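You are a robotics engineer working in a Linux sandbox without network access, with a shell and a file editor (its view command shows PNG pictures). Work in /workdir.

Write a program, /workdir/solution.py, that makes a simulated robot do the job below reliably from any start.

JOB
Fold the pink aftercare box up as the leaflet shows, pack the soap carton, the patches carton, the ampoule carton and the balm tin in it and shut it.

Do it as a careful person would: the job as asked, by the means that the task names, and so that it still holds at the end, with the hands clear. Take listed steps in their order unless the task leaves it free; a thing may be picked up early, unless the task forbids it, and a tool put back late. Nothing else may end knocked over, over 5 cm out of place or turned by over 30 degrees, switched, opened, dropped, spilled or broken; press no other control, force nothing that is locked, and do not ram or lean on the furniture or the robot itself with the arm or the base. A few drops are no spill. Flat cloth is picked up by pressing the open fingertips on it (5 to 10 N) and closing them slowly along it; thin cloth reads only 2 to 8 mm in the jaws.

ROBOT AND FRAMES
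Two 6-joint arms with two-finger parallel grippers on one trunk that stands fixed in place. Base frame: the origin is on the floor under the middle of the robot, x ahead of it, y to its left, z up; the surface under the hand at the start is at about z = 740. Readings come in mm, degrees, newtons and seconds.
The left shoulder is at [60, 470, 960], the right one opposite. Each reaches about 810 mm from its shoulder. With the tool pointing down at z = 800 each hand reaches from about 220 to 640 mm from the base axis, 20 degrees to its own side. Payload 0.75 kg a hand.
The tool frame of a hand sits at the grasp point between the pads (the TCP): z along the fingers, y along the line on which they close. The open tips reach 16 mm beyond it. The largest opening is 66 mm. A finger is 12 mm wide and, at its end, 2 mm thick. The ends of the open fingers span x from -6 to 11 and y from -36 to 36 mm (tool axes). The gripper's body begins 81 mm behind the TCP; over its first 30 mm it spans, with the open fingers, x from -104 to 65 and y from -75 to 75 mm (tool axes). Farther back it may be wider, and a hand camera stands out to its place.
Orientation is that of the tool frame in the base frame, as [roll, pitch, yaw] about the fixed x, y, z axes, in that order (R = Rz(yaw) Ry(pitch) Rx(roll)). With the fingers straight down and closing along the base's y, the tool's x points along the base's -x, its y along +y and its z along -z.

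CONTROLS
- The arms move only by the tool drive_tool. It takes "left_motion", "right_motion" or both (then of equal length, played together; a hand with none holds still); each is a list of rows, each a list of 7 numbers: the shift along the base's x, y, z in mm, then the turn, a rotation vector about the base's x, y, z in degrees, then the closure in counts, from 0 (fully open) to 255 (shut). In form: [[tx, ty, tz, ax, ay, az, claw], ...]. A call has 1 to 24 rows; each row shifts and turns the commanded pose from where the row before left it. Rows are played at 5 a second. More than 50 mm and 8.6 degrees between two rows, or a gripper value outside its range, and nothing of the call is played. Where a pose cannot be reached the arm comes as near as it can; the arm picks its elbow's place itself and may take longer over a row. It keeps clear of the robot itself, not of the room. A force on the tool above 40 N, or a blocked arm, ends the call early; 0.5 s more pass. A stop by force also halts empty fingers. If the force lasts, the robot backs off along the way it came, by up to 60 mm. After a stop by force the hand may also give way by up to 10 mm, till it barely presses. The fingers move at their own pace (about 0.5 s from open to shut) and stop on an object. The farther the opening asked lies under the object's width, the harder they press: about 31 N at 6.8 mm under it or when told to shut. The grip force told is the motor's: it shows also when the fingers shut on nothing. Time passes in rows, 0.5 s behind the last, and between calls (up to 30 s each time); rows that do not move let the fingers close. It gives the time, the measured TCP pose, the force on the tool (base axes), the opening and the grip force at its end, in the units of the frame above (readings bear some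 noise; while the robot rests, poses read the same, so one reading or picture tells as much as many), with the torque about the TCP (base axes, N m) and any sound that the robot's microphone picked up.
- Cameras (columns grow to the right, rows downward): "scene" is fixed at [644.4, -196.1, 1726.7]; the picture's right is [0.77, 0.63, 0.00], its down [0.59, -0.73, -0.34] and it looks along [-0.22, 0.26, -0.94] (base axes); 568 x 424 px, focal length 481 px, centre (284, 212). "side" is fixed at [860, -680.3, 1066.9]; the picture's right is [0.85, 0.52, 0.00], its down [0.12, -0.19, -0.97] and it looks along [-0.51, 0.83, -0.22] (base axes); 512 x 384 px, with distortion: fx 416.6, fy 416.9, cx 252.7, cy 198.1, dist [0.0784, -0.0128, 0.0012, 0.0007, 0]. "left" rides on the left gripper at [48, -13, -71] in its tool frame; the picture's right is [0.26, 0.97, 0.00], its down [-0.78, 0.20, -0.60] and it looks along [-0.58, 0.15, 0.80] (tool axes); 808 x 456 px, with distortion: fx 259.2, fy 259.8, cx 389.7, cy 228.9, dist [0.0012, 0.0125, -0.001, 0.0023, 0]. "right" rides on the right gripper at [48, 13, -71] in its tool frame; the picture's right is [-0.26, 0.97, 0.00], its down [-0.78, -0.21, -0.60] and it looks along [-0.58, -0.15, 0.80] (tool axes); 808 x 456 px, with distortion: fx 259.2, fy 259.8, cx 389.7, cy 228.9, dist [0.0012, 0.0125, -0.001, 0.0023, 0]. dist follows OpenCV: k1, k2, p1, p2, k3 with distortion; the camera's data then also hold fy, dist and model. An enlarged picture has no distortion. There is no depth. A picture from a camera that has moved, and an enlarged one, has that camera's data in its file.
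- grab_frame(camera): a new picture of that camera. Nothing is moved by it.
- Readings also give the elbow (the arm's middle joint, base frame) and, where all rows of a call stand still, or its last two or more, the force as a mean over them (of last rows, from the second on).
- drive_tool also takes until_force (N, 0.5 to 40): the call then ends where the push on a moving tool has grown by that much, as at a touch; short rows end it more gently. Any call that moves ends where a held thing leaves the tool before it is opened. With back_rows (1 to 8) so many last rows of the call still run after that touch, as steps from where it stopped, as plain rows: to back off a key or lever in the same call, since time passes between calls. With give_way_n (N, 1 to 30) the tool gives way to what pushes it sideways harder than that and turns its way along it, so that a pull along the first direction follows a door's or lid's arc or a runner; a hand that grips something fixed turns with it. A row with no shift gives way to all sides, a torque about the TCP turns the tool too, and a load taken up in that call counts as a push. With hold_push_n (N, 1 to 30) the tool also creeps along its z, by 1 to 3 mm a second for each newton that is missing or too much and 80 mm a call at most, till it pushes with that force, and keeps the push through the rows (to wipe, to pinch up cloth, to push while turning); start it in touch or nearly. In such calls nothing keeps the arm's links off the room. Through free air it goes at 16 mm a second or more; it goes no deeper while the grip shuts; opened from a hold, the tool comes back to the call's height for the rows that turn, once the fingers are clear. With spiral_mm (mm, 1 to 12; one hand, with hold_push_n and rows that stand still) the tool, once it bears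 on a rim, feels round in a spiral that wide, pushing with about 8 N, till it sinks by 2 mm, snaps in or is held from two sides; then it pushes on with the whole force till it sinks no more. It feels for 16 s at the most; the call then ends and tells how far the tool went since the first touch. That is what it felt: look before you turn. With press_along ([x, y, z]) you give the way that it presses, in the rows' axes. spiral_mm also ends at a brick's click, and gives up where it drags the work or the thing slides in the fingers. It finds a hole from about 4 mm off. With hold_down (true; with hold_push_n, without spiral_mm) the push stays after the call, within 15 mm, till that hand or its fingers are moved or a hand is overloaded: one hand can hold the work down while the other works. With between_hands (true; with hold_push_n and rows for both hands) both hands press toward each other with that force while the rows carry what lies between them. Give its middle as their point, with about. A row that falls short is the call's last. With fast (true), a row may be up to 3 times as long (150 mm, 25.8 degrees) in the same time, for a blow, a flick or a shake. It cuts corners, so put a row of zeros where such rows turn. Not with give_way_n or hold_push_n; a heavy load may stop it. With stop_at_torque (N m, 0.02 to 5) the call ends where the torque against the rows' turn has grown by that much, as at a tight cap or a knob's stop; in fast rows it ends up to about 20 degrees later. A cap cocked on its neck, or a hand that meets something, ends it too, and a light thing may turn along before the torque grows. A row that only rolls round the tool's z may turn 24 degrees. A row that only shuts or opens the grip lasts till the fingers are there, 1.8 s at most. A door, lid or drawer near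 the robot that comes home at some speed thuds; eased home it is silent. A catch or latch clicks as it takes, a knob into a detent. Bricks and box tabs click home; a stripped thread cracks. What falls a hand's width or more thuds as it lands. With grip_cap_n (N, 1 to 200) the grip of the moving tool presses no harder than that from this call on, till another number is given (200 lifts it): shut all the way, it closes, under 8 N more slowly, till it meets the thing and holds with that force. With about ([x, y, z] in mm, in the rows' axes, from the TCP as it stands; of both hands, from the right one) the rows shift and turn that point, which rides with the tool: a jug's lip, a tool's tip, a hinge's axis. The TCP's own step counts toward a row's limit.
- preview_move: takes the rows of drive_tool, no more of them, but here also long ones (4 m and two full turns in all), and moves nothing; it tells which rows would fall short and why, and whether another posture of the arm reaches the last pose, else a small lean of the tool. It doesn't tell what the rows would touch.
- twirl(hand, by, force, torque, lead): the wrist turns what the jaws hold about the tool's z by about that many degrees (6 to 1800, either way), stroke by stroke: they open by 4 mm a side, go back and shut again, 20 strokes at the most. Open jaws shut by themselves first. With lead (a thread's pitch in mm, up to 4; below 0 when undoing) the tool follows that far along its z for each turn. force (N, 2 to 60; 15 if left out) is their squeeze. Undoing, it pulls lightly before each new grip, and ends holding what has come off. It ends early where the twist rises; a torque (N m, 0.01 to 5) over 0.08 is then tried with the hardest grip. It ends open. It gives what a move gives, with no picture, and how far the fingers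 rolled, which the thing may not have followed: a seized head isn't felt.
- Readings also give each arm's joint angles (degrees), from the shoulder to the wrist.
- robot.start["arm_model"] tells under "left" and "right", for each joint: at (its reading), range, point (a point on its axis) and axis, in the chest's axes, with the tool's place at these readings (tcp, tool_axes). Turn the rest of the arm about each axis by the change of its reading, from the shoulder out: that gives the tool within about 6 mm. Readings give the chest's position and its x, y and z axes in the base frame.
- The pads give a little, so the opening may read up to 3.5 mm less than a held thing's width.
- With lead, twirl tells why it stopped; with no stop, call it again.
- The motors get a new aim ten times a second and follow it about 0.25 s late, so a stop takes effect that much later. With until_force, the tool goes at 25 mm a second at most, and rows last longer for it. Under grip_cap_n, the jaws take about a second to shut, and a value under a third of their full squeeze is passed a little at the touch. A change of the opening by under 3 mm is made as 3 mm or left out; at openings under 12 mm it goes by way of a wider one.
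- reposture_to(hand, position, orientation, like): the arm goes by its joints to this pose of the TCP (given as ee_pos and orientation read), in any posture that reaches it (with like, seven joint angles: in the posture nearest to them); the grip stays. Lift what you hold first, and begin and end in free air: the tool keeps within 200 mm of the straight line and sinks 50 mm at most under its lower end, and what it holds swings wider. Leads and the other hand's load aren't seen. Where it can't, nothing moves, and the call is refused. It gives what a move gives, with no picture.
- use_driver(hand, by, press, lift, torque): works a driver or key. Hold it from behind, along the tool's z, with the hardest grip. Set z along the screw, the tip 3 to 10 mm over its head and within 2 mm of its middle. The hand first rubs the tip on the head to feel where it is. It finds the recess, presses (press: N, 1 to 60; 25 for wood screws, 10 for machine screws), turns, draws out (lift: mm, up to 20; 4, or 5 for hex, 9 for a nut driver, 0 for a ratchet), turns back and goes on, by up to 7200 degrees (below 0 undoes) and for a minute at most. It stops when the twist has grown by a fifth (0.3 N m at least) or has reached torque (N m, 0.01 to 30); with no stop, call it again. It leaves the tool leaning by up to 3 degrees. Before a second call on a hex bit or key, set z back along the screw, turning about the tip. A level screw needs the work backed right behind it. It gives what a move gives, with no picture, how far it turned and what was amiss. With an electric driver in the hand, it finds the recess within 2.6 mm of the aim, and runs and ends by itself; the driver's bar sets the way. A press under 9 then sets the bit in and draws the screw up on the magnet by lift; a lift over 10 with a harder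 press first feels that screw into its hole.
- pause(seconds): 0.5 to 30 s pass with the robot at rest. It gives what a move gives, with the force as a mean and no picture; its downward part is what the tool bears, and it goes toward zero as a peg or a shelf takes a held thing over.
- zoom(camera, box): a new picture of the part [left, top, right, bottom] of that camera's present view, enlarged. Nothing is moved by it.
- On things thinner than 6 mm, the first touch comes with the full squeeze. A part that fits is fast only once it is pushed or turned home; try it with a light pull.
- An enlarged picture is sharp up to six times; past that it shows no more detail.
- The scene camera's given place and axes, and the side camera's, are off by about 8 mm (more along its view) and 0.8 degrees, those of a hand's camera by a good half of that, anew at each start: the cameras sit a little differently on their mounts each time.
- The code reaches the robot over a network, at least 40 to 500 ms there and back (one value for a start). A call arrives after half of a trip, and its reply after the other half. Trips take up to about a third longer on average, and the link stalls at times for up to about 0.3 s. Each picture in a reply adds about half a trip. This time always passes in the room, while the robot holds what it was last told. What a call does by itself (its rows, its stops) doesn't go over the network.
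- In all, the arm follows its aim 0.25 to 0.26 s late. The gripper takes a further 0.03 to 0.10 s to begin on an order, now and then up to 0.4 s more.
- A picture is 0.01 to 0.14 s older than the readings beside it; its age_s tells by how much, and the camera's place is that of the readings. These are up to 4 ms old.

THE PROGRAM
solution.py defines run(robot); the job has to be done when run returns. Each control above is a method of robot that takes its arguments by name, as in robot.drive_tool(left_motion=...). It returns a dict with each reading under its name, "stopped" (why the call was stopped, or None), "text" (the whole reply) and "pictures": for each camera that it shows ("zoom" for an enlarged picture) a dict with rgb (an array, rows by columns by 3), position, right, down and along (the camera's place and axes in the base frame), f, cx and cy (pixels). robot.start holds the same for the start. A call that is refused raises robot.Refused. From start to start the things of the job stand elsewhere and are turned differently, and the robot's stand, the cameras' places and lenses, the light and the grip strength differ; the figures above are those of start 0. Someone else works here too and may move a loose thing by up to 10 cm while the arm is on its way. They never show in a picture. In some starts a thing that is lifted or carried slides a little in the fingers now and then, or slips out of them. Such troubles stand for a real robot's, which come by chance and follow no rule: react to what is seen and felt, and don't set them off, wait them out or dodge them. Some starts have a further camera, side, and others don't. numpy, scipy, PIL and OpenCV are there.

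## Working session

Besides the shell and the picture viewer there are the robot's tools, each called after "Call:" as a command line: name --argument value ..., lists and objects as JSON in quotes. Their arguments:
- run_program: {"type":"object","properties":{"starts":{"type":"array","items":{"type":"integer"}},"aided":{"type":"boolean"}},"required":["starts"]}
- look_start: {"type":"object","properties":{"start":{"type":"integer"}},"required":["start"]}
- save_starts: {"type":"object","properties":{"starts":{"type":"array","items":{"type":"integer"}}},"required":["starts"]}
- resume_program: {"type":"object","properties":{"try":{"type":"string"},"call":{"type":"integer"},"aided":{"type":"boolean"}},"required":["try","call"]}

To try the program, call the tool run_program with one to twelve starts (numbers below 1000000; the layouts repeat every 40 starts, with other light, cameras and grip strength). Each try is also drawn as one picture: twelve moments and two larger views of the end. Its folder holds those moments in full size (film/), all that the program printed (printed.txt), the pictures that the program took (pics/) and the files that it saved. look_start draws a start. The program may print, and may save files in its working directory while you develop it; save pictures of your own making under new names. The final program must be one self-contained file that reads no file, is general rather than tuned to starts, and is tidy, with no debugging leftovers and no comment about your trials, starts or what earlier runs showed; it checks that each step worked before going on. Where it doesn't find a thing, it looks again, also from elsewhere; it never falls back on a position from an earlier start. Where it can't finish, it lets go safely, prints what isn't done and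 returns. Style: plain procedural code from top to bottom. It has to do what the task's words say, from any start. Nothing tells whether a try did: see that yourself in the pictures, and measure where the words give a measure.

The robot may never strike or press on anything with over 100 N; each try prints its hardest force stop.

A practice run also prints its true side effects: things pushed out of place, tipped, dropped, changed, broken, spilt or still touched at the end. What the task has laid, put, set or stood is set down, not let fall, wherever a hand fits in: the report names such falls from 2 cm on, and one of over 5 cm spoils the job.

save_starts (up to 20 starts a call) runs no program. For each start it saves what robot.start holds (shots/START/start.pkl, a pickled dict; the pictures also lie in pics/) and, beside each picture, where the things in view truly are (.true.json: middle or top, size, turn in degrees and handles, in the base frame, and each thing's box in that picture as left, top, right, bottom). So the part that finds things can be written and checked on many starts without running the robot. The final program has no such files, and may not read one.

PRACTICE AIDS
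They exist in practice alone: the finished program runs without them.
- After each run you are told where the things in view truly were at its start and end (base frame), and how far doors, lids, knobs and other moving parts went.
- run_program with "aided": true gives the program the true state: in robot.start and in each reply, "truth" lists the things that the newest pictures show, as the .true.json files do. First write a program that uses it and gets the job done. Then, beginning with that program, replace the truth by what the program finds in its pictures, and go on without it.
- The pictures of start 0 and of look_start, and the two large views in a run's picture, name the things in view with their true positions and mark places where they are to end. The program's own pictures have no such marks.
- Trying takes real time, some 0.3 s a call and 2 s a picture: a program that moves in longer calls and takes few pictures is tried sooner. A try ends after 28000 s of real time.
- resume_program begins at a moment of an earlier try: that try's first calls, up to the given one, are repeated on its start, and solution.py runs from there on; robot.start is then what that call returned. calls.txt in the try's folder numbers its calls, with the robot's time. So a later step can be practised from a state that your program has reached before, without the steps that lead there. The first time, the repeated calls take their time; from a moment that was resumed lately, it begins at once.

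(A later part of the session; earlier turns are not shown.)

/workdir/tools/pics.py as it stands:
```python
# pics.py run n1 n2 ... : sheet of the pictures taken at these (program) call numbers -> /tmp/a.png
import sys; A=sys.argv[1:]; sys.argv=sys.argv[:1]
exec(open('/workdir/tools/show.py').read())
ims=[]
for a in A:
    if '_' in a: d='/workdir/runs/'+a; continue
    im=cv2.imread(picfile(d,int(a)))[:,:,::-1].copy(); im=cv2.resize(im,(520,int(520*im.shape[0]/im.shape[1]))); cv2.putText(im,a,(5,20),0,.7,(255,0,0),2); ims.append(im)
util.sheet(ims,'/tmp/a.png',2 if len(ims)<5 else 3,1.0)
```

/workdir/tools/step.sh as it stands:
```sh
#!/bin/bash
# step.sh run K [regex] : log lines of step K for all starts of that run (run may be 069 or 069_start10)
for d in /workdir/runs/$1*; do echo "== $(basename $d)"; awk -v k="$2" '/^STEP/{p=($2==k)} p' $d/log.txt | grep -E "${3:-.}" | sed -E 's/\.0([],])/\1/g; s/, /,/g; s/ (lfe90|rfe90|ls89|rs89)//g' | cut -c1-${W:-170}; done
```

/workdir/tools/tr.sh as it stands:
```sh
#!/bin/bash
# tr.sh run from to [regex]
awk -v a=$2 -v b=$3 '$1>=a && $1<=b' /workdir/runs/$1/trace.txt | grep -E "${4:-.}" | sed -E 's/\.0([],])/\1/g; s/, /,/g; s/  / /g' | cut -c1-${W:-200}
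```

```bash
cd /workdir && cat prog/f_front.py prog/g_back.py
```

```text
# ---------------------------------------------------------------- the ears

EARS_PLACE = (383, 114, -30)   # where the box lies while its front ears are folded
FRONT_PLACE = (370, 99, -30)   # and while its front wall is

# For each ear: its corner of the box, the hand that folds it, how that hand leans inward along x
# and along y, and the height of its tip (each at the start and at the end), and how far it bends the ear.
EARS = {'right front ear': ((1, -1), 'right', (4, -14), (8, 20), (13, 19), 132),
        'left front ear': ((-1, -1), 'right', (-9, -14), (3, 20), (15, 21), 132),
        'left back ear': ((-1, 1), 'left', (4, -14), (8, 33), (11, 22), 138),
        'right back ear': ((1, 1), 'left', (4, -14), (8, 33), (11, 22), 138)}


def ear_pose(name, angle, height, push=0):
    """The outer finger lies against the ear near its end."""
    (sx, sy), _, x_leans, y_leans, _, _ = EARS[name]
    z = lean(-sx * np.interp(angle, (60, 130), x_leans), -sy * np.interp(angle, (0, 70), y_leans))
    along = np.array([-sx * sind(angle), sy * cosd(angle), 0])
    normal = np.array([sx * cosd(angle), sy * sind(angle), 0])
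    bulk = np.array([(side * (5 + 0.32 * back), -sx * y, -back) for back in (0, 30) for side in (-1, 1)
                     for y in (0.1 * back, 2 + 0.47 * back)]) @ tool_axes(z, (0, -1, 0)).T
    tip = np.array([sx * 88.5, sy * 63.3, height]) + 45 * along + (1.2 - (bulk @ normal).min()) * normal
    return pose(tip, z, (0, -1, 0), 30, -sx, -push * normal)


def fold_ear(name):
    """Swings an ear in till it stays across the box. The finger rises on the way, which keeps the ear off the floor."""
    (sx, sy), hand, _, _, (low, high), goal = EARS[name]
    for _ in range(5):
        approach(hand, lambda: pose((sx * 55, sy * 65 - 25, 125), lean(0, -sy * 8), (0, -1, 0), OPEN), around(name, 50))
        angle = state['angles'][name]
        if angle > 70:
            return
        start = np.clip(angle - 15, -18, 50)
        swing = [ear_pose(name, now, np.interp(now - angle, (0, 70), (low, high)), np.interp(now - angle, (0, 20, 70), (0, 1, 2)))
                 for now in np.linspace(angle, goal, 9)]
        go(**{hand: [ear_pose(name, start, 85), ear_pose(name, start, low)]})
        go(40, **{hand: swing[:6]})
        if np.linalg.norm(off_aim(hand)[:2]) < 12:
            go(40, **{hand: swing[6:]})
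            wait(5)
            go(60, **{hand: [ear_pose(name, now, high) for now in (110, 90, 70, 55)] + [ear_pose(name, 55, 90)]})
            state['angles'][name] = 70.0
        else:
            go(60, **{hand: swing[4::-1] + [ear_pose(name, start, 85)]})
        resync(hand)
    raise Trouble(f'the {name} does not stay in')


def pin(hand, spot, z, x=(0, -1, 0)):
    """The shut fingers hold the floor down at this spot."""
    def at(up, press=0, width=0):
        return pose((*spot, CARD + 2 + up), z, x, width, push=-press * UP)

    before = state['box']
    approach(hand, lambda: at(110, width=OPEN))
    if box_shift(before) > 20:
        raise Trouble('the box has been moved')
    go(**{hand: [at(95)] * 5 + [at(12)]})
    go(25, **{hand: [at(0), at(0, 20)]})


def unpin(hand):
    go(**{hand: arms[hand]['aim']._replace(load=np.zeros(6))})
    rise(hand, 95)


def fold_front_ears():
    arrange(*EARS_PLACE, 10)
    pin('left', (-5, 45), lean(10, -22))
    fold_ear('right front ear')
    fold_ear('left front ear')
    park('right')
    unpin('left')


# ---------------------------------------------------------------- the front wall

GRIP_X = np.array([33.0, 0, 0])   # the right hand works on the front wall to the right of its middle
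HOLD = 15                         # and holds it at this height, once it stands
FRONT = ('front wall', 'wall top', 'inner wall')


def slope(angle):
    """The direction that rises from the box's y axis by this angle."""
    return np.array([0, cosd(angle), sind(angle)])


def wall_point(wall, r):
    return GRIP_X + (0, -66.5, 1.2) + r * slope(180 - wall)


def front_point(wall, total, r):
    """The point on the inner wall's outer face, r from its crease; total is the sum of the three creases."""
    top = np.interp(total - wall, (60, 120, 170), (8, 22, 55))
    return wall_point(wall, 51.2) + 6.8 * slope(180 - wall - top) + r * slope(180 - total) + 1.2 * slope(270 - total)


def front_angles():
    return state['angles']['front wall'], sum(state['angles'][name] for name in FRONT)


def front_stage(creases, sides=76, ears=80):
    return dict(zip(FRONT, creases)) | {'left side': sides, 'right side': sides, 'left front ear': ears, 'right front ear': ears}


# how the front may stand before it is rolled in, or after it has sprung back
ROLLED_IN = front_stage((90, 84, 96), 89, 89)
FRONT_STAGES = [front_stage((wall, top, inner)) for wall in (0, 14, 27, 40, 52)
                for top, inner in ((2, 20), (4, 42), (6, 62), (25, 65), (45, 65), (50, 10))] + [
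    front_stage((65, 55, 65)), front_stage((78, 75, 90), 85, 85), ROLLED_IN]


def look_at_front():
    approach('right', lambda: pose((15, -115, 135), lean(0, 12), (-1, 0, 0), OPEN), FRONT_STAGES)
    return front_angles()


def wall_pose(height, down=0, width=9, squeeze=0, least=5):
    """The right hand's fingers stand on either side of the doubled front wall, as upright as its reach allows."""
    tip = GRIP_X + (0, -63, height)
    distance = np.linalg.norm((in_base(state['box'], tip) - SHOULDER['right'])[:2])
    tilt = max(least, np.interp(distance, (587, 642), (2, 17)))
    return pose(tip, lean(0, tilt), (-1, 0, 0), width, push=(0, 0.2 * down, -down), squeeze=squeeze)


def hold_front():
    """The right hand takes the box by its doubled front wall."""
    approach('right', lambda: wall_pose(130, width=OPEN))
    go(right=wall_pose(80, width=30))
    go(60, right=wall_pose(HOLD, width=30))
    go(30, cap=14, right=[wall_pose(HOLD, squeeze=SHUT)] * 5)
    if not 4 < reading('right', 'gripper_width') < 13:
        raise Trouble('the front wall is not in the hand')


def slanting_pose(tip, tilt, width, finger, push=(0, 0, 0), back=0):
    """The right hand's fingers point toward the lid, and a little to the left, which avoids the wrist's singularity."""
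    aside = np.interp(tilt, (12, 32), (0, 25))
    z = cosd(aside) * lean(0, tilt) - (sind(aside), 0, 0)
    return pose(tip - back * z, z, (-1, 0, 0), width, finger, push)


def lift_front():
    """The near finger bears on the hook close to its crease, and lifts the front wall off the table by friction."""
    def at(wall, off=0, back=0, inward=0, lift=0):
        push = inward * slope(-wall) + lift * slope(90 - wall)
        return slanting_pose(front_point(wall, wall + hook, 4) - (0, off, 0), 50, OPEN, -1, push, back)

    hook = fold_of('inner wall')
    travel('right', at(0, 8, 130))
    go(right=at(0, 8, 30))
    go(40, right=[at(0, 8), at(0), at(0, inward=7)])
    go(40, right=[at(wall, inward=inward, lift=2) for wall, inward in ((8, 7), (18, 7), (30, 5), (42, 4), (56, 3))])
    wait(3)
    go(60, right=[at(40), at(28, 4), at(20, 12, 10), at(20, 12, 130)])
    state['angles']['front wall'] = 28.0


def roll_front():
    """The near finger raises the front wall and backs it, while the far one rolls the inner wall in over the ears.

    The wall has to stand before the hook touches the ears, or the hook drags them inward and jams on them.
    """
    def raising(wall, width=OPEN, back=0):
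        push = np.interp(wall, (25, 90), (0, 4)) * (back == 0)
        return slanting_pose(wall_point(wall, 45) + 1.2 * slope(270 - wall), 57, width, -1, push * slope(90 - wall), back)

    def rolling(total, wall=85):
        tilt = np.interp(total, (140, 162, 195, 210, 255), (56, 40, 14, 4, 2))
        tip = front_point(wall, total, np.interp(total, (140, 200), (39, 36))) + slope(270 - total)
        width = ((tip - wall_point(wall, 0)) @ slope(90 - wall) + 1.2) / cosd(90 - wall - tilt)
        push = (0, 2, -np.interp(total, (145, 225), (0, 7)))
        return slanting_pose(tip, tilt, width, 1, push)._replace(squeeze=SHUT * (total > 215))

    start = front_angles()[0] - 10
    travel('right', raising(start, back=130))
    go(right=raising(start, back=22))
    go(50, right=[raising(wall) for wall in np.linspace(start, 84, 8)])
    go(35, cap=12, right=[raising(84, 52)] * 3)
    if reading('right', 'gripper_width') > 57:
        raise Trouble('the far finger has caught on the edge of the inner wall')
    if not bear_down('right', [rolling(total) for total in (162, 180, 195, 210, 225, 240, 255)], 35, 14, 12):
        raise Trouble('the inner wall meets resistance')
    go(30, right=[wall_pose(np.clip(tip_now('right')[2], 5, 15), 4, squeeze=SHUT, least=2)] * 8)
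    if not 4 < reading('right', 'gripper_width') < 22:
        raise Trouble('the doubled wall is not in the hand')


def ridge_pose(y, height, press=0):
    return pose((-72, y, height), lean(21, -13), (-0.6, -0.8, 0), push=-press * UP)


def land_on_ridge(hand, at, y):
    """Sets the shut tips on the doubled wall at this y, by the poses at(). Returns the aim that brought them there."""
    aim = y + 1
    for _ in range(3):
        go(60, **{hand: at(aim, 68)})
        go(25, **{hand: [at(aim, 56), at(aim, 54, 5)]})
        miss = tip_now(hand)[1] - y
        if abs(miss) < 2:
            break
        aim -= 0.8 * miss
    return aim


def press_tabs_home():
    """While the right hand pinches the doubled wall, the left presses on its ridge till both tabs have clicked.

    The hard pinch brings the tabs over their slots; they sink in as it eases.
    """
    aside, pinch = pose((-120, 0, 115), lean(21, -10), (0, -1, 0)), arms['right']['aim']
    unpin('left')
    go(left=[aside, aside._replace(width=OPEN)])
    state['angles'].update(front_stage((90, 60, 119), 88, 89))
    look('left')
    state['angles'].update(ROLLED_IN)
    go(left=[aside, ridge_pose(-60, 90)])
    for y in (-61, -61.5, -59.5, -63.5, -58, -65):
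        aim = land_on_ridge('left', ridge_pose, y)
        for _ in range(3):
            if state['clicks'] < 2 and tip_now('left')[2] > 48:
                go(30, cap=200, right=[pinch] * 10)
                go(25, left=ridge_pose(aim, 54, 26))
                go(30, right=[pinch._replace(width=reading('right', 'gripper_width') + 5, squeeze=0)] * 15)
        if state['clicks'] >= 2:
            break
    go(30, right=[pinch._replace(width=40, load=np.zeros(6), squeeze=0)] * 2)
    wait(4)
    go(left=[ridge_pose(aim, 56), ridge_pose(aim, 90), aside])
    rise('right', 90)


def crease_front():
    """Bends the inner wall to a hook."""
    park('right')
    fold_flat('inner wall', 54, lambda: arrange(*EARS_PLACE, 26), 0.5)


def fold_front():
    """Raises the front wall, and rolls the hook in till its tabs hold."""
    for tries in range(5):
        wall, total = front_angles()
        if wall > 80 and total > 240 and (state['clicks'] >= 2 or tries == 4):
            return
        if wall < 12 and total - wall < 42:
            crease_front()
        if wall < 60:
            arrange(*FRONT_PLACE, 12)
        pin('left', (-22, 55), lean(10, -25))
        wall, total = look_at_front()
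        if wall < 18 and (wall >= 12 or total - wall >= 42):
            lift_front()
            wall, total = look_at_front()
        if wall < 18:
            unpin('left')
            continue
        if wall > 80 and total > 240:
            hold_front()
        else:
            state['clicks'] = 0
            roll_front()
        press_tabs_home()
        look_at_front()
    raise Trouble('the front wall does not hold')


# ---------------------------------------------------------------- the back wall and the lid

BACK_PLACE = (361, 96, -18)   # where the box lies while its back is folded


def carry(x, y, yaw, down=2):
    """Slides the held box to this place, and holds it down there with that force."""
    go(30, right=wall_pose(HOLD, 2, squeeze=SHUT))
    state['box'] = flat_frame(x, y, yaw)
    go(40, right=[wall_pose(HOLD, 2, squeeze=SHUT), wall_pose(HOLD, down, squeeze=SHUT)])


def let_front_go():
    go(30, right=wall_pose(HOLD, 2, squeeze=SHUT))
    go(60, right=[wall_pose(HOLD, width=30)] * 4 + [wall_pose(85, width=30)])
    resync('right')


def shift_box(x, y, yaw, leeway):
    """Moves the box, once its front wall stands, unless it lies about here already."""
    if box_shift(flat_frame(x, y, yaw)) > leeway:
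        park('left')
        hold_front()
        carry(x, y, yaw)
        let_front_go()
        park('right')


def fold_back_ears():
    park('left')
    hold_front()
    carry(*BACK_PLACE, 14)
    fold_ear('left back ear')
    fold_ear('right back ear')
    park('left')
    let_front_go()
    park('right')


def fold_wings():
    for name, inset in (('right wing', 7), ('left wing', 16)):
        fold_flat(name, 90, lambda: shift_box(*BACK_PLACE, 18), inset)


def fold_flap():
    """The flap is creased only part of the way: its spring against the front wall keeps the lid shut."""
    fold_flat('flap', 52, lambda: shift_box(*BACK_PLACE, 28))


def lid_point(wall, total, r, out=0):
    """The point r along the lid and that far off its middle plane, on the outside."""
    return np.array([0, 66.5, 1.2]) + 51 * slope(wall) + r * slope(total) + out * slope(total - 90)


def lid_angles():
    return state['angles']['back wall'], state['angles']['back wall'] + state['angles']['lid']


# how the lid may stand: on its way up, sprung open again, or shut
SHUT_LID = {'back wall': 88, 'lid': 94, 'flap': 85}
LID_STAGES = [{'back wall': wall, 'lid': lid} for wall, lid in (
    (0, 0), (12, 0), (24, 0), (36, 0), (48, 0), (10, 30), (10, 45), (20, 15), (35, 20), (50, 15), (50, 30), (38, 38))] + [
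    {'back wall': 51, 'lid': 50, 'flap': flap} for flap in (30, 45, 60, 80)] + [SHUT_LID]


def look_at_lid(still=False):
    approach('left', lambda: pose((-40, 110, 250), lean(15, -5), (-1, 0, 0), OPEN), LID_STAGES + around('flap', 10), still)


def lift_lid():
    """The left hand lifts the lid by its flap and keeps it taut, so that the crease under the back wall breaks."""
    def at(angles, width, out=0, pull=0, squeeze=0):
        wall, total = angles
        way = total - 0.16 * wall + state['angles']['flap']
        tip = lid_point(wall, total, 123.2) + (24 + out) * slope(way)
        return pose(tip, -slope(way - 0.12 * wall), (-1, 0, 0), width, push=pull * slope(total), squeeze=squeeze)

    start, bent = lid_angles(), max(0, state['angles']['lid'])
    top, rest = (60, 72 + bent / 3), (29, 35 + bent / 2)
    travel('left', at(start, 30, 70))
    go(60, left=at(start, 30))
    go(30, cap=15, left=[at(start, 3, squeeze=SHUT)] * 2)
    go(60, left=[at(angles, 3, pull=min(7, 3 + bent / 6), squeeze=SHUT) for angles in np.linspace(start, top, 8)])
    wait(5)
    go(60, left=[at(angles, 3, squeeze=SHUT) for angles in np.linspace(top, rest, 4)])
    go(60, left=[at(rest, 30)] * 4 + [at(rest, 30, 60)])
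    resync('left')
    state['angles'].update({'back wall': 26.0, 'lid': 2 + bent / 2})


def push_lid_up():
    """The shut fingers of the left hand get under the lid, and push it up till the back wall stands."""
    wall, start = lid_angles()

    def at(total, push=0, off=(0, 0, 0)):
        tilt = np.clip(113 - total, 22, 48)
        out = 1.2 + max(0, 38 * np.tan(np.radians(108 - tilt - total))) * (total < 100)
        across = slope(-tilt)
        tip = lid_point(np.interp(total, (start, 104), (wall, 88)), total, 85, out)
        tip += 5 * across * np.sign(across @ slope(total - 90))
        return pose(tip + off, lean(0, -tilt), (0, -1, 0), push=push * slope(total + 90))

    behind = 45 * slope(max(start, 35) - 15) + (0, 15, 0)
    rise('left', 220)
    travel('left', at(start, off=behind + 110 * UP))
    go(left=[at(start, off=behind - 5 * UP), at(start, off=8 * slope(start - 90))])
    go(50, left=[at(total, 1.5) for total in np.linspace(start, 104, 8)])
    wait(2)
    go(60, left=[at(total) for total in (90, 75, 60, 50)] + [at(50, off=(0, 55, 20)), at(50, off=(0, 55, 120))])
    resync('left')
    state['angles'].update({'back wall': 48.0, 'lid': 4.0})


def raise_back():
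    """Folds the back wall up, which springs back half way, and slides the box to where it is packed."""
    shift_box(*BACK_PLACE, 20)
    park('left')
    pin('right', (0, 8), lean(0, 30), (-1, 0, 0))
    for tries in range(6):
        look_at_lid()
        wall = lid_angles()[0]
        if wall > 38 - tries:
            park('left')
            unpin('right')
            return shift_box(*PACKING_PLACE, 10)
        if wall < 17:
            lift_lid()
        else:
            push_lid_up()
    raise Trouble('the back wall does not come up')
```

```bash
cd /workdir && tools/tr.sh 098_start115 482 507; sed -n 1,200p tools/dbg.py | cut -c1-260 | head -90
```

```text
482 level_tilt l [-100,193.7,14.9] off [-1.3,-0.2,2.7] F [-4,0,2] w 66.0/65 g 0.2
483 level_tilt l [-100.3,194.2,4.6] off [-1.6,0.3,0.4] F [2,-0,12] w 66.0/65 g 0.1
484 level_tilt l [-101.7,194.3,3.4] off [-3.1,0.3,-0.4] F [4,-1,6] w 65.7/65 g 0.0
485 shut_on_edge l [-101.5,193.8,1.1] off [-2.8,-0.2,0.4] F [-1,-1,21] w 65.3/65 g 0.0
486 shut_on_edge l [-97.6,193.8,2.8] off [-2.3,-0.1,0.1] F [-2,1,17] w 54.9/58 g 10.7
487 catch_edge l [-90.1,193.8,19.6] off [-6,-0.3,-2.8] F [-11,1,14] w 42.2/53 g 0.0
488 catch_edge l [-90,193.8,19.6] off [-5.9,-0.4,-2.8] F [-11,1,13] w 42.2/53 g 0.1 r [80.5,-369.7,243.6] off [-2.2,-2,-0.4] F [3,5,1] w 66.0/66 g 0.0
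490 end_pinch l [-98.9,195.1,16.1] off [0.2,1.2,2.7] F [6,-0,-3] w 65.7/66 g 0.0
491 end_pinch l [-98.6,192.9,88] off [0.6,-1.1,3.7] F [-1,0,-4] w 65.7/66 g 0.0
492 travel l [-40.1,192.9,97.2] off [0.1,-1.2,3] F [-5,1,0] w 65.7/66 g 0.1
493 look l [-39.7,192.7,97.2] off [0.5,-1.3,3] F [-5,0,0] w 65.7/66 g 0.0 r [80.4,-369.7,243.7] off [-2.3,-2.1,-0.3] F [2,5,1] w 66.0/66 g 0.1
495 level_tilt l [-98.4,193.7,13.3] off [0.2,-0.2,1.1] F [-4,1,1] w 65.7/65 g 0.1
496 level_tilt l [-98.4,194.2,4.2] off [0.2,0.3,0] F [2,-2,13] w 65.7/65 g 0.5
497 level_tilt l [-100.6,194.4,3.3] off [-2,0.5,-0.5] F [5,0,6] w 65.0/65 g 0.1
498 shut_on_edge l [-101.5,194.2,1.1] off [-2.7,0.3,0.2] F [-3,0,20] w 65.8/65 g 0.4
499 shut_on_edge l [-97.5,194.2,3] off [-2.2,0.2,0.2] F [-2,0,17] w 55.0/58 g 12.0
500 catch_edge l [-89.1,193.9,19.3] off [-5.1,-0.2,-3.1] F [-11,1,12] w 42.8/53 g 0.0
501 catch_edge l [-89.1,193.9,19.4] off [-5,-0.2,-3] F [-10,1,12] w 42.9/53 g 0.0 r [84.8,-367.1,243.7] off [-2.2,-2.2,-0.3] F [2,4,0] w 66.0/66 g 0.1
503 end_pinch l [-98.1,194.4,16.8] off [1,0.4,3.5] F [5,-1,-3] w 65.9/66 g 0.1
504 end_pinch l [-97.7,194.1,86.1] off [1.5,0.1,1.9] F [-0,0,-4] w 65.9/66 g 0.1
505 travel l [-39.8,194.4,96.8] off [0.5,0.4,2.5] F [-5,1,-1] w 65.9/66 g 0.2
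506 look l [-39.4,194.6,96.5] off [0.9,0.5,2.3] F [-6,1,0] w 65.9/66 g 0.0 r [84.8,-367.1,243.8] off [-2.2,-2.2,-0.2] F [3,4,2] w 66.0/66 g 0.2
# ---- dev harness
import pickle,sys,base64,zlib
DBG=dict(n=0,truth=[],looks=[]); FIRST,LAST,BLOB=0,99,{}; WATCH=True
SHORT={n:''.join(w[0] for w in n.split()) for n in NAMES[1:]}; SHORT.update(lid='lid',flap='fl')
def LOG(*a): print(*a,file=open('log.txt','a'))
def r1(v,k=1): return str(np.round(np.asarray(v,float),k).tolist()).replace(' ','').replace('.0,',',').replace('.0]',']')
def truth_of(T):
    out={}
    for t in T or []:
        n=t['name'].replace('pink aftercare box ','').replace('lid wing','wing').replace('lid flap','flap')
        if 'now' in t and n in SHORT: out[n]=t['now']
        elif t['name']=='pink aftercare box': out['box']=t
        elif t['name'].endswith(('carton','tin','board')): out[t['name'].split()[0]]=t
    return out
class Spy:
    def __init__(s,r): s.r=r; s.start=r.start; s.Refused=r.Refused
    def __getattr__(s,k):
        def f(**kw):
            DBG['n']+=1
            try: z=getattr(s.r,k)(**kw)
            except s.Refused as e: LOG('  REFUSED',DBG['n'],str(e)[:150]); raise
            if z.get('pictures'):
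                DBG['truth']=truth_of(z.get('truth')); DBG['pic']=DBG['n']
                if 'heard' in z.get('text',''): LOG('  HEARD in picture',DBG['n'])
            else:
                o=[l[:130] for l in z.get('text','').split('\n') if l and not l.startswith(('clock','left_','right_','chest','truth','left joints','right joints')) and 'left the tool' not in l]
                o=[l for l in o if not l.startswith('stops so far')]
                if o: LOG('  TEXT',DBG['n'],o[:2])
                if 'box' in state and 'aim' in arms.get('right',{}):
                    state['readings']=z; f=sys._getframe(1)
                    while f.f_code.co_name in('go','play','wait','set_command','resync','go'): f=f.f_back
                    hs=[h for h in HANDS if h+'_motion' in kw] or HANDS
                    _print(DBG['n'],f.f_code.co_name,'STOP'*bool(z['stopped']),*[f"{h[0]} {r1(tip_now(h))} off {r1((chain(arms[h]['model'],true_joints(h))[0]-arms[h]['aim'].p)@state['box'][0])} F {r1(reading(h,'wrist_force')@state['box'][0],0)} w {reading(h,'g
            return z
        return f
def peek(tag='',zoom=None,size=150):
    """truth from the fixed cameras, and maybe a close side picture"""
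    if not WATCH or DBG.get('dry'): return
    T={}
    for cam in ('side',) if 'side' in DBG['cams'] else ('scene',):
        sd=DBG['cams'][cam]; d=in_base(state['box'],np.array(zoom or (0,40,30),float))-sd['position']; D=d@sd['along']; u=sd['f']*(d@sd['right'])/D+sd['cx']; v=sd['f']*(d@sd['down'])/D+sd['cy']; w=(size if zoom else 260)*sd['f']/D
        state['robot'].zoom(camera=cam,box=[max(0,int(u-w)),max(0,int(v-w*.75)),min(sd['size'][1],int(u+w)),min(sd['size'][0],int(v+w*.75))]); T.update(DBG['truth'])
    b=T.get('box'); LOG('   ~',tag,DBG['n'],' '.join(f'{SHORT[k]}{v:.0f}' for k,v in T.items() if k in SHORT and abs(v)>2),b and r1(b['centre'][:2]+[b['yaw'],b['tilt']],0))
_see_box,_look,_hand_view=see_box,look,hand_view
def see_box(view,doubt,*a):
    fit=DBG['fit']=_see_box(view,doubt,*a); DBG['searches']+=1; return fit
_weigh_in=weigh_in
def weigh_in(hand,fit,still):
    r=_weigh_in(hand,fit,still)
    if r: DBG['fit']=fit
    return r
def look(hand,doubt=(),still=False):
    rec=dict(hand=hand,doubt=doubt,box=state['box'],angles=dict(state['angles']),estimate=state['estimate'].copy(),mount=arms[hand]['mount'],model=arms[hand]['model'],calibrated=state['calibrated'],covariance=state['covariance'].copy(),still=still)
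    DBG['searches']=0; ok=_look(hand,doubt,still); fit=DBG['fit']; T=DBG['truth']; b=T.get('box')
    rec.update(n=DBG['pic'],truth=T,ok=ok,readings={k:v for k,v in state['readings'].items() if k.startswith(hand)}); DBG['looks'].append(rec); pickle.dump(DBG['looks'],open('looks.pkl','wb'))
    f=sys._getframe(1)
    while f.f_code.co_name in('approach','<genexpr>','<lambda>','wrapped','look_at_panel','look_at_front','look_at_lid'): f=f.f_back
    A=fit['angles']; show=[k for k in A if any(k in g for g in doubt) or abs(A[k]-T.get(k,A[k]))>5]
    if rec['calibrated'] or not ok: LOG(' look',DBG['pic'],f.f_code.co_name,hand[0],'' if ok else 'FAILED',['','','direct','wide'][DBG['searches']],f"{fit['found']}/{fit['share']:.2f}/{fit['sure']:.1f}",r1([*state['box'][1][:2],yaw_of(state['box'][0])],0),
        'err',b and r1([*(state['box'][1][:2]-b['centre'][:2]),yaw_of(state['box'][0])-b['yaw']],0),'nudge',r1(abs(state['estimate'][NUDGES[hand]]).max()),' '.join(f"{SHORT[k]}={A[k]:.0f}({T.get(k,np.nan):.0f})" for k in show))
    return ok
def logged(name,after=None):
    g=globals()[name]
    def wrapped(*a,**k):
        r=g(*a,**k); LOG('  ',name,DBG['n'],*[r1(x) if isinstance(x,float) else x for x in a if isinstance(x,(str,int,float))],'->',r1(r) if isinstance(r,float) else r if isinstance(r,(bool,int)) else '',after(*a) if after else ''); return r
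    globals()[name]=wrapped
_fit_item,_look_for=fit_item,look_for; DBG['items']=[]
def fit_item(view,name,near,span):
    r=_fit_item(view,name,near,span)
    if span>6: DBG['ifit']=r
    return r
def look_for(name,near,span,*o):
    before=dict(state['items']); ok=_look_for(name,near,span,*o); p,m,most,col=DBG['ifit']; T=DBG['truth']; t=T.get(name.split()[0]); f=sys._getframe(1)
    while f.f_code.co_name in('still_there','<genexpr>','wrapped'): f=f.f_back
    DBG['items'].append(dict(tag=f.f_code.co_name+' '+name,name=name,near=near,span=span,items=before,n=DBG['pic'],truth=T,box=state['box'],angles=dict(state['angles']),estimate=state['estimate'].copy(),mount=arms['right']['mount'],model=arms['right']['model']
    LOG(' item',DBG['pic'],f.f_code.co_name,name[:4],'' if ok is not None else 'FAILED',f'{m:.0f}/{most:.0f}/{col:.0f}','in box',r1((p[:3]-UP*ITEMS[name].size[2]/2-state['box'][1])@state['box'][0],0),'err',t and r1([*(p[:3]-t['centre']),(p[5]-t['yaw']+90)%180-
    return ok
for n_ in ('pick_up','shove','rake','move_aside','swing_lid_over','tuck_flap','shut_on_edge','catch_edge','bend_panel','slide_blank','roll_front','press_tabs_home','lift_lid','push_lid_up','land_on_ridge'): logged(n_)
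_wait=wait
def wait(s):
    _wait(s)
    if s>=2: peek(sys._getframe(1).f_code.co_name)
_print=print
def print(*a,**k):
    if 'file' in k: return _print(*a,**k)
    LOG('PRINT',DBG['n'],*a); _print(*a)
def mark(k):
    pickle.dump((k,DBG['n'],DBG['cams'],{a:b for a,b in state.items() if a not in('robot','readings')},{h:{a:(tuple(b) if a=='aim' else b) for a,b in arms[h].items()} for h in HANDS},{a:b for a,b in state['readings'].items() if a!='pictures'}),open(f'st_{k}.pk
def run(robot):
    robot=Spy(robot); first=FIRST
```

```bash
cd /workdir && python tools/pics.py 098_start115 494 507 516 519; grep -h "left wing 16 -> [0-9]\|catch_edge.*lw\|fold_flat.* lw=" runs/09[578]_start*/log.txt | awk '/shut_on_edge/{printf "\n%s",$NF; n=0} /~ catch/{printf " %s",$4} /look/{if(n++==0)printf " %s",$NF}' | sort | tr '\n' '|'
```

```text
 lw=1(0)|50.0 lw66 lw=32(35) fl50|50.7 lw77 lw=43(44) fl51|52.9 lw55 lw=29(29) fl50|54.1 lw19 lw=19(19) fl51|54.7 lw16 lw=12(16)|54.9 lw10 lw=11(10)|54.9 lw23 lw=25(23) fl51|55.0 lw27 lw=42(28)|55.0 lw67 lw=37(37) fl50|55.8 lw56 lw=30(30) fl51|55.8 lw57 lw=28(30) fl51|55.9 lw14 lw=13(14)|56.0 lw18 lw=21(18) fl51|56.1 lw19 lw=19(19) fl51|56.3 lw13 lw=13(13)|56.3 lw24 lw=24(24) fl50|56.5 lw29 lw=28(29) fl55|56.6 lw56 lw=28(30) fl51|56.9 lw23 lw=25(24) fl52|57.0 lw22 lw=21(22) fl50|57.0 lw34 lw=32(34) fl51|57.1 lw21 lw=20(21) fl50|57.3 lw28 lw=29(28) fl52|57.3 lw=22(24) fl50|57.4 lw10 lw=10(10)|57.4 lw20 lw=20(21) fl58|57.4 lw20 lw=21(20) fl51|57.6 lw11 lw=13(11)|57.6 lw25 lw=25(26) fl50|57.6 lw32 lw=31(32) fl50|57.8 lw16 lw=21(16) fl50|57.8 lw58 lw=30(31) fl51|58.0 lw22 lw=21(22) fl51|58.1 lw14 lw=13(14)|58.7 lw24 lw=24(24) fl51|58.7 lw59 lw=30(32) fl60|58.8 lw12 lw=12(12)|58.8 lw23 lw=26(23) fl51|58.9 lw56 lw=29(29) fl51|59.5 lw24 lw=22(24) fl50|59.8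 lw24 lw=23(25) fl50|60.2 lw20 lw=23(20) fl51|60.8 lw22 lw=24(23) fl50|
```

View /tmp/a.png

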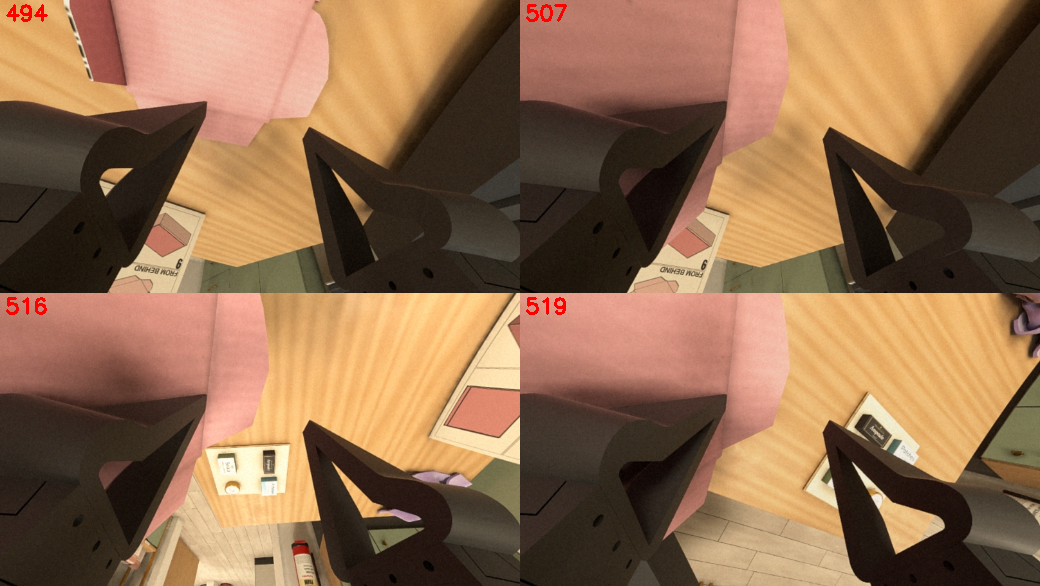

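```bash
cd /workdir && tools/step.sh 098_start120 7 | head -24; N=$(grep "TEXT.*stopped in row" runs/098_start120/log.txt | awk '{print $2}'); tools/tr.sh 098_start120 $((N-4)) $((N+2)); tools/tr.sh 097_start114 476 481; echo; tools/tr.sh 098_start115 455 463
```

```text
== 098_start120
STEP 7 crease the wings call 415 t 855
 look 418 fold_flat l  direct 212/0.84/0.7 [357,89,-19] err [5,-1,1] nudge 0.3 rw=67(0)
   ~ bend_panel 427 rbe85 lbe87 iw97 [353,90,-20,0]
   bend_panel 429 right wing 41.4 153.0 ->  
 look 432 fold_flat l  direct 150/0.82/0.5 [356,88,-19] err [3,-3,1] nudge 0.2 rw=66(0)
   ~ bend_panel 441 rbe85 lbe87 iw97 [354,90,-20,0]
   bend_panel 444 right wing 41.1 153.0 ->  
 look 447 fold_flat l  direct 154/0.85/0.5 [358,87,-19] err [4,-3,1] nudge 0.2 rw=54(0)
   ~ bend_panel 457 rbe85 lbe87 [355,90,-20,0]
   bend_panel 460 right wing 33.4 153.0 ->  
 look 463 fold_flat l  direct 141/0.80/0.5 [358,87,-19] err [4,-3,1] nudge 0.1 rw=53(0)
   ~ bend_panel 473 rbe85 lbe87 [356,89,-20,0]
   bend_panel 476 right wing 33.0 153.0 ->  
 look 479 fold_flat l  direct 145/0.81/0.5 [359,86,-19] err [3,-3,1] nudge 0.1 rw=52(0)
   ~ bend_panel 489 rbe85 lbe87 iw97 [356,89,-20,0]
   bend_panel 492 right wing 32.4 151.9 ->  
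 look 495 fold_flat l  direct 144/0.79/0.5 [360,86,-19] err [4,-3,-0] nudge 0.1 rw=53(0)
   ~ bend_panel 505 rbe85 lbe87 iw97 [358,88,-20,0]
   bend_panel 508 right wing 32.8 153.0 ->  
 look 511 fold_flat l  direct 158/0.87/0.5 [362,86,-20] err [3,-2,0] nudge 0.1 rw=67(0)
   ~ bend_panel 519 rbe85 lbe87 iw97 [360,87,-20,0]
   bend_panel 522 right wing 42.0 153.0 ->  
 look 525 fold_flat l  direct 149/0.82/0.5 [365,85,-20] err [4,-2,0] nudge 0.1 rw=54(0)
576 bend_panel l [66.6,191.7,13.4] off [-1.6,-2.2,0.5] F [1,-0,26] w 43.2/44 g 0.0
577 bend_panel l [63.6,191.7,13] off [-2.2,-2.4,0.2] F [-0,-0,26] w 37.7/40 g 0.1
578 bend_panel l [60.5,191.5,11.8] off [-2.8,-2.5,-0.4] F [0,-0,24] w 30.7/35 g 0.1
579 bend_panel l [57,191.5,10.7] off [-2.1,-2.5,0.2] F [1,1,24] w 24.6/27 g 0.1
580 bend_panel STOP l [54,191,9.3] off [-2.2,-3.1,0.2] F [-1,1,3] w 17.7/20 g 0.1
581 ease_off l [54.9,190.8,9.6] off [0.9,-0.2,0.3] F [-5,2,8] w 18.3/18 g 0.1 r [80.8,-357.5,240.9] off [-0.2,-0.6,-1.5] F [-3,-6,-2] w 66.1/66 g 0.0
582 rise l [54.9,190.8,9.6] off [0,0,0] F [-6,2,8] w 18.3/18 g 0.0 r [81.4,-356.9,240.9] off [0.6,0.5,0] F [-1,-1,-2] w 66.1/66 g 0.1
476 bend_panel l [69.7,194.6,10.2] off [0.4,0.6,-2.6] F [1,-1,2] w 65.8/66 g 0.2
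477 bend_panel l [70.3,195.5,5.1] off [1.3,1.6,1.4] F [-6,2,28] w 65.8/66 g 0.0
478 bend_panel l [52.2,194.5,13.7] off [-1.8,0.5,1.4] F [-6,0,31] w 39.3/39 g 0.0
479 bend_panel l [47.1,194.5,12.6] off [-2.9,0.6,1] F [-10,2,36] w 30.4/31 g 0.1
480 bend_panel STOP l [50.6,193.4,13.3] off [2.1,-0.6,4.1] F [3,-1,2] w 26.7/24 g 0.8
481 ease_off l [50.3,193.5,13.4] off [-0.3,0.1,0.1] F [1,-1,-1] w 26.7/27 g 1.3 r [66,-388.6,242.9] off [-1,-0.8,-0.7] F [4,6,2] w 66.0/66 g 0.0

455 bend_panel l [67.8,193.7,13.6] off [-1.5,-0.4,0.8] F [-1,-1,2] w 66.0/66 g 0.1
456 bend_panel l [71.1,193.4,4.8] off [0.6,-0.5,1.2] F [-1,2,22] w 65.4/66 g 0.1
457 bend_panel l [55.2,194.8,13.2] off [-0.5,0.9,1.8] F [9,-1,16] w 38.6/39 g 0.0
458 bend_panel l [49.7,194.9,13.5] off [-1,0.9,1.7] F [5,-1,24] w 28.9/31 g 0.1
459 bend_panel l [47.3,194.4,9.8] off [-0.9,0.5,1.2] F [1,2,17] w 20.3/23 g 0.1
460 bend_panel l [47.3,194.4,9.8] off [-0.9,0.5,1.2] F [-0,0,17] w 20.3/23 g 0.1 r [81.2,-362.4,242.8] off [-0.6,0.1,-1.2] F [2,3,0] w 65.5/66 g 0.1
462 end_pinch l [71.2,193.8,14.6] off [-0.1,-0.3,1.2] F [-6,1,2] w 66.0/66 g 0.0
463 end_pinch l [70,192.9,87.7] off [-1.5,-1.1,3.5] F [0,-0,-4] w 66.0/66 g 0.0
```

```bash
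cd /workdir && tools/step.sh 098_start122 4 | cut -c1-150; tools/step.sh 098_start122 5 | cut -c1-220; grep roll_front runs/098_start122/trace.txt | cut -c1-150
```

```text
== 098_start122
STEP 4 crease the inner wall call 239 t 472
 look 243 fold_flat l   83/0.98/1.1 [380,116,-31] err [-2,-2,0] nudge 0.1 wt=-3(1) iw=5(0)
   shut_on_edge 248 inner wall 0.5 -> 49.0 
   ~ catch_edge 251 iw48 wt2 rfe79 lfe76 rs78 ls78 [382,118,-31,0]
   catch_edge 253 inner wall 0.5 ->  
 look 256 fold_flat l   79/1.00/0.8 [379,118,-31] err [-3,-0,-0] nudge 0.1 wt=2(-0) iw=23(24)
   ~ bend_panel 265 iw77 wt3 rfe79 lfe76 rs78 ls78 [382,119,-31,0]
   bend_panel 267 inner wall 14.1 93.0 ->  
 look 270 fold_flat l   84/0.97/1.2 [385,131,-31] err [-2,2,-0] nudge 0.4 wt=0(0) iw=42(43)
 look 273 fold_flat l   79/0.96/1.4 [384,127,-31] err [-3,-2,-0] nudge 0.1 wt=2(0) iw=45(43)
== 098_start122
STEP 5 roll the front wall in call 273 t 537
 look 276 slide_blank l   105/1.00/1.3 [386,125,-31] err [-1,-4,-0] nudge 0.1 
   slide_blank 281 ->  
 look 284 arrange l   110/1.00/1.3 [371,101,-31] err [-2,-4,-0] nudge 0.1 
 look 288 pin l   159/1.00/0.8 [371,101,-31] err [-2,-4,-0] nudge 0.1 
 look 293 fold_front r   140/0.95/1.0 [377,101,-32] err [3,-2,-1] nudge 0.1 ls=78(78) rs=78(78) lfe=75(76) rfe=79(79) fw=-1(nan) wt=0(nan) iw=43(43)
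   ~ lift_front 299 bw2 iw43 rfe79 fw53 ls77 rs78 [374,104,-31,2]
 look 303 fold_front r   133/0.95/1.2 [377,101,-31] err [3,-3,-0] nudge 0.1 ls=76(77) rs=78(78) lfe=80(nan) rfe=79(79) fw=25(nan) wt=4(1) iw=42(43)
PRINT 307 Could not roll the front wall in: the far finger has caught on the edge of the inner wall
 look 318 find_box l   254/0.98/0.6 [373,107,-28] err [-1,-3,0] nudge 0.1 ls=75(75) rs=76(76) lfe=77(76) rfe=80(79) fw=44(46) wt=1(-1) iw=39(36)
 look 322 pin l   159/1.00/0.8 [373,106,-28] err [-1,-4,0] nudge 0.2 
 look 327 fold_front r   123/0.94/1.3 [378,107,-28] err [3,-3,-0] nudge 0.0 ls=76(75) rs=77(76) lfe=75(nan) rfe=79(79) fw=42(46) wt=3(-1) iw=42(36)
PRINT 331 Could not roll the front wall in: the far finger has caught on the edge of the inner wall
 look 342 find_box l   253/0.98/0.6 [373,112,-25] err [-2,-5,-0] nudge 0.2 ls=74(75) rs=74(76) lfe=77(76) rfe=80(79) fw=50(49) wt=9(-1) iw=27(39)
 look 346 slide_blank l   110/1.00/1.4 [374,113,-25] err [-1,-4,-0] nudge 0.1 
   slide_blank 351 ->  
 look 354 arrange l   108/1.00/1.5 [371,101,-29] err [-2,-5,0] nudge 0.1 fw=50(44) wt=9(-1) iw=27(39)
 look 358 pin l   159/1.00/0.8 [371,101,-29] err [-2,-5,0] nudge 0.2 fw=50(44)
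 look 363 fold_front r   126/0.95/1.4 [380,100,-29] err [4,-3,-0] nudge 0.1 ls=75(75) rs=77(nan) lfe=75(nan) rfe=79(79) fw=40(44) wt=3(-1) iw=42(39)
PRINT 367 Could not roll the front wall in: the far finger has caught on the edge of the inner wall
 look 378 find_box l   251/0.99/0.6 [373,107,-27] err [-1,-3,0] nudge 0.1 ls=74(74) rs=75(76) lfe=76(76) rfe=80(79) fw=47(49) wt=3(-1) iw=40(39)
 look 382 pin l   160/1.00/0.8 [373,106,-27] err [-1,-4,0] nudge 0.2 
 look 387 fold_front r   94/0.92/1.6 [379,105,-27] err [3,-3,-0] nudge 0.0 ls=74(74) rs=76(nan) lfe=76(nan) rfe=80(79) fw=46(49) wt=3(-1) iw=41(39)
PRINT 391 Could not roll the front wall in: the far finger has caught on the edge of the inner wall
 look 402 find_box l   251/0.99/0.6 [372,112,-25] err [-1,-3,-0] nudge 0.0 ls=74(74) rs=75(75) lfe=77(76) rfe=80(79) fw=49(50) wt=3(-1) iw=40(41)
 look 406 slide_blank l   122/1.00/1.1 [373,111,-25] err [-0,-4,0] nudge 0.1 
   slide_blank 411 ->  
 look 414 arrange l   109/1.00/1.5 [371,101,-28] err [-1,-4,-0] nudge 0.1 
 look 418 pin l   162/1.00/0.8 [371,101,-28] err [-1,-4,-0] nudge 0.2 
 look 423 fold_front r   111/0.93/1.4 [376,101,-29] err [3,-4,-1] nudge 0.0 ls=76(74) rs=75(75) lfe=80(nan) rfe=79(79) fw=43(44) wt=5(-1) iw=42(41)
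PRINT 427 Could not roll the front wall in: the far finger has caught on the edge of the inner wall
 look 438 find_box l   254/0.99/0.6 [369,106,-26] err [-2,-4,-0] nudge 0.1 ls=74(74) rs=75(75) lfe=77(76) rfe=80(79) fw=49(50) wt=2(-1) iw=41(42)
 look 442 pin l   161/1.00/0.8 [370,106,-26] err [-1,-4,-0] nudge 0.2 
 look 447 fold_front r   150/0.94/1.2 [377,108,-27] err [4,-1,0] nudge 0.2 ls=76(74) rs=73(nan) lfe=80(nan) rfe=79(79) fw=48(50) wt=-5(-1) iw=48(42)
   roll_front 465 ->  
 look 471 press_tabs_home l   214/0.99/0.5 [375,103,-26] err [-3,-4,1] nudge 0.2 
   land_on_ridge 474 left -61 -> -60 
  TEXT 483 ['heard: click,click']
   ~ press_tabs_home 486 iw94 fw90 wt86 [378,106,-26,0]
   press_tabs_home 489 ->  
 look 492 fold_front r   103/0.98/1.8 [381,101,-26] err [4,-5,-0] nudge 0.1 ls=89(89) rs=91(89) lfe=89(90) rfe=89(90) fw=91(89) wt=84(87) iw=96(93)
305 roll_front  r [42.2,-110.8,50.4] off [-0,-1.6,0.4] F [-1,-5,3] w 65.9/66 g 0.1
306 roll_front  r [34.1,-54.7,73.5] off [1.1,-0.3,-0] F [-1,-12,2] w 65.9/66 g 0.4
307 roll_front  r [34.1,-55.4,74.7] off [1.1,2.7,6.8] F [1,-2,7] w 61.4/52 g 9.4
329 roll_front  r [41.7,-106,62.1] off [-0.6,-1.8,-0.4] F [-3,-4,3] w 65.9/66 g 0.1
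330 roll_front  r [34.8,-53.3,74.6] off [1.8,1.1,1.1] F [-2,-9,2] w 65.9/66 g 0.1
331 roll_front  r [34.1,-54.5,75.3] off [1.2,3.6,7.3] F [1,-2,7] w 61.4/52 g 9.5
365 roll_front  r [41.3,-105.2,59.6] off [-0.9,-0.2,-1.4] F [-2,-4,4] w 65.6/66 g 0.1
366 roll_front  r [35.5,-53.5,74.8] off [2.4,0.9,1.2] F [-1,-8,2] w 65.9/66 g 0.9
367 roll_front  r [35,-55.1,75.9] off [2.1,2.9,7.8] F [1,-0,7] w 60.5/52 g 9.4
389 roll_front  r [41.7,-103.5,63.7] off [-0.5,-1.1,-1.7] F [-1,-5,3] w 65.6/66 g 0.0
390 roll_front  r [33.9,-52.4,73.8] off [0.9,2,0.3] F [-1,-10,3] w 65.9/66 g 0.9
391 roll_front  r [33.6,-54.4,74.7] off [0.7,3.7,6.7] F [1,-2,8] w 61.8/52 g 9.5
425 roll_front  r [41.4,-105.2,62.5] off [-0.9,-1.5,-0.9] F [-1,-4,3] w 65.6/66 g 0.0
426 roll_front  r [34.3,-53.5,73.5] off [1.3,0.9,-0.1] F [-2,-10,2] w 65.9/66 g 0.8
427 roll_front  r [34,-55.2,74.1] off [1.1,2.9,6.1] F [-0,-2,7] w 62.4/52 g 10.1
449 roll_front  r [41.5,-101.5,65.3] off [-0.7,-0.1,-1.3] F [-1,-6,2] w 65.9/66 g 0.1
450 roll_front  r [35.5,-53.7,73.8] off [2.5,0.7,0.2] F [-2,-10,2] w 65.9/66 g 0.0
451 roll_front  r [31.5,-59.4,65.8] off [-1.4,-1.1,-1.8] F [-1,-3,3] w 51.8/52 g 0.2
465 roll_front  r [22.6,-68,3.4] off [-10.3,-4.6,-1.6] F [-3,2,6] w 9.0/9 g 19.3
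```

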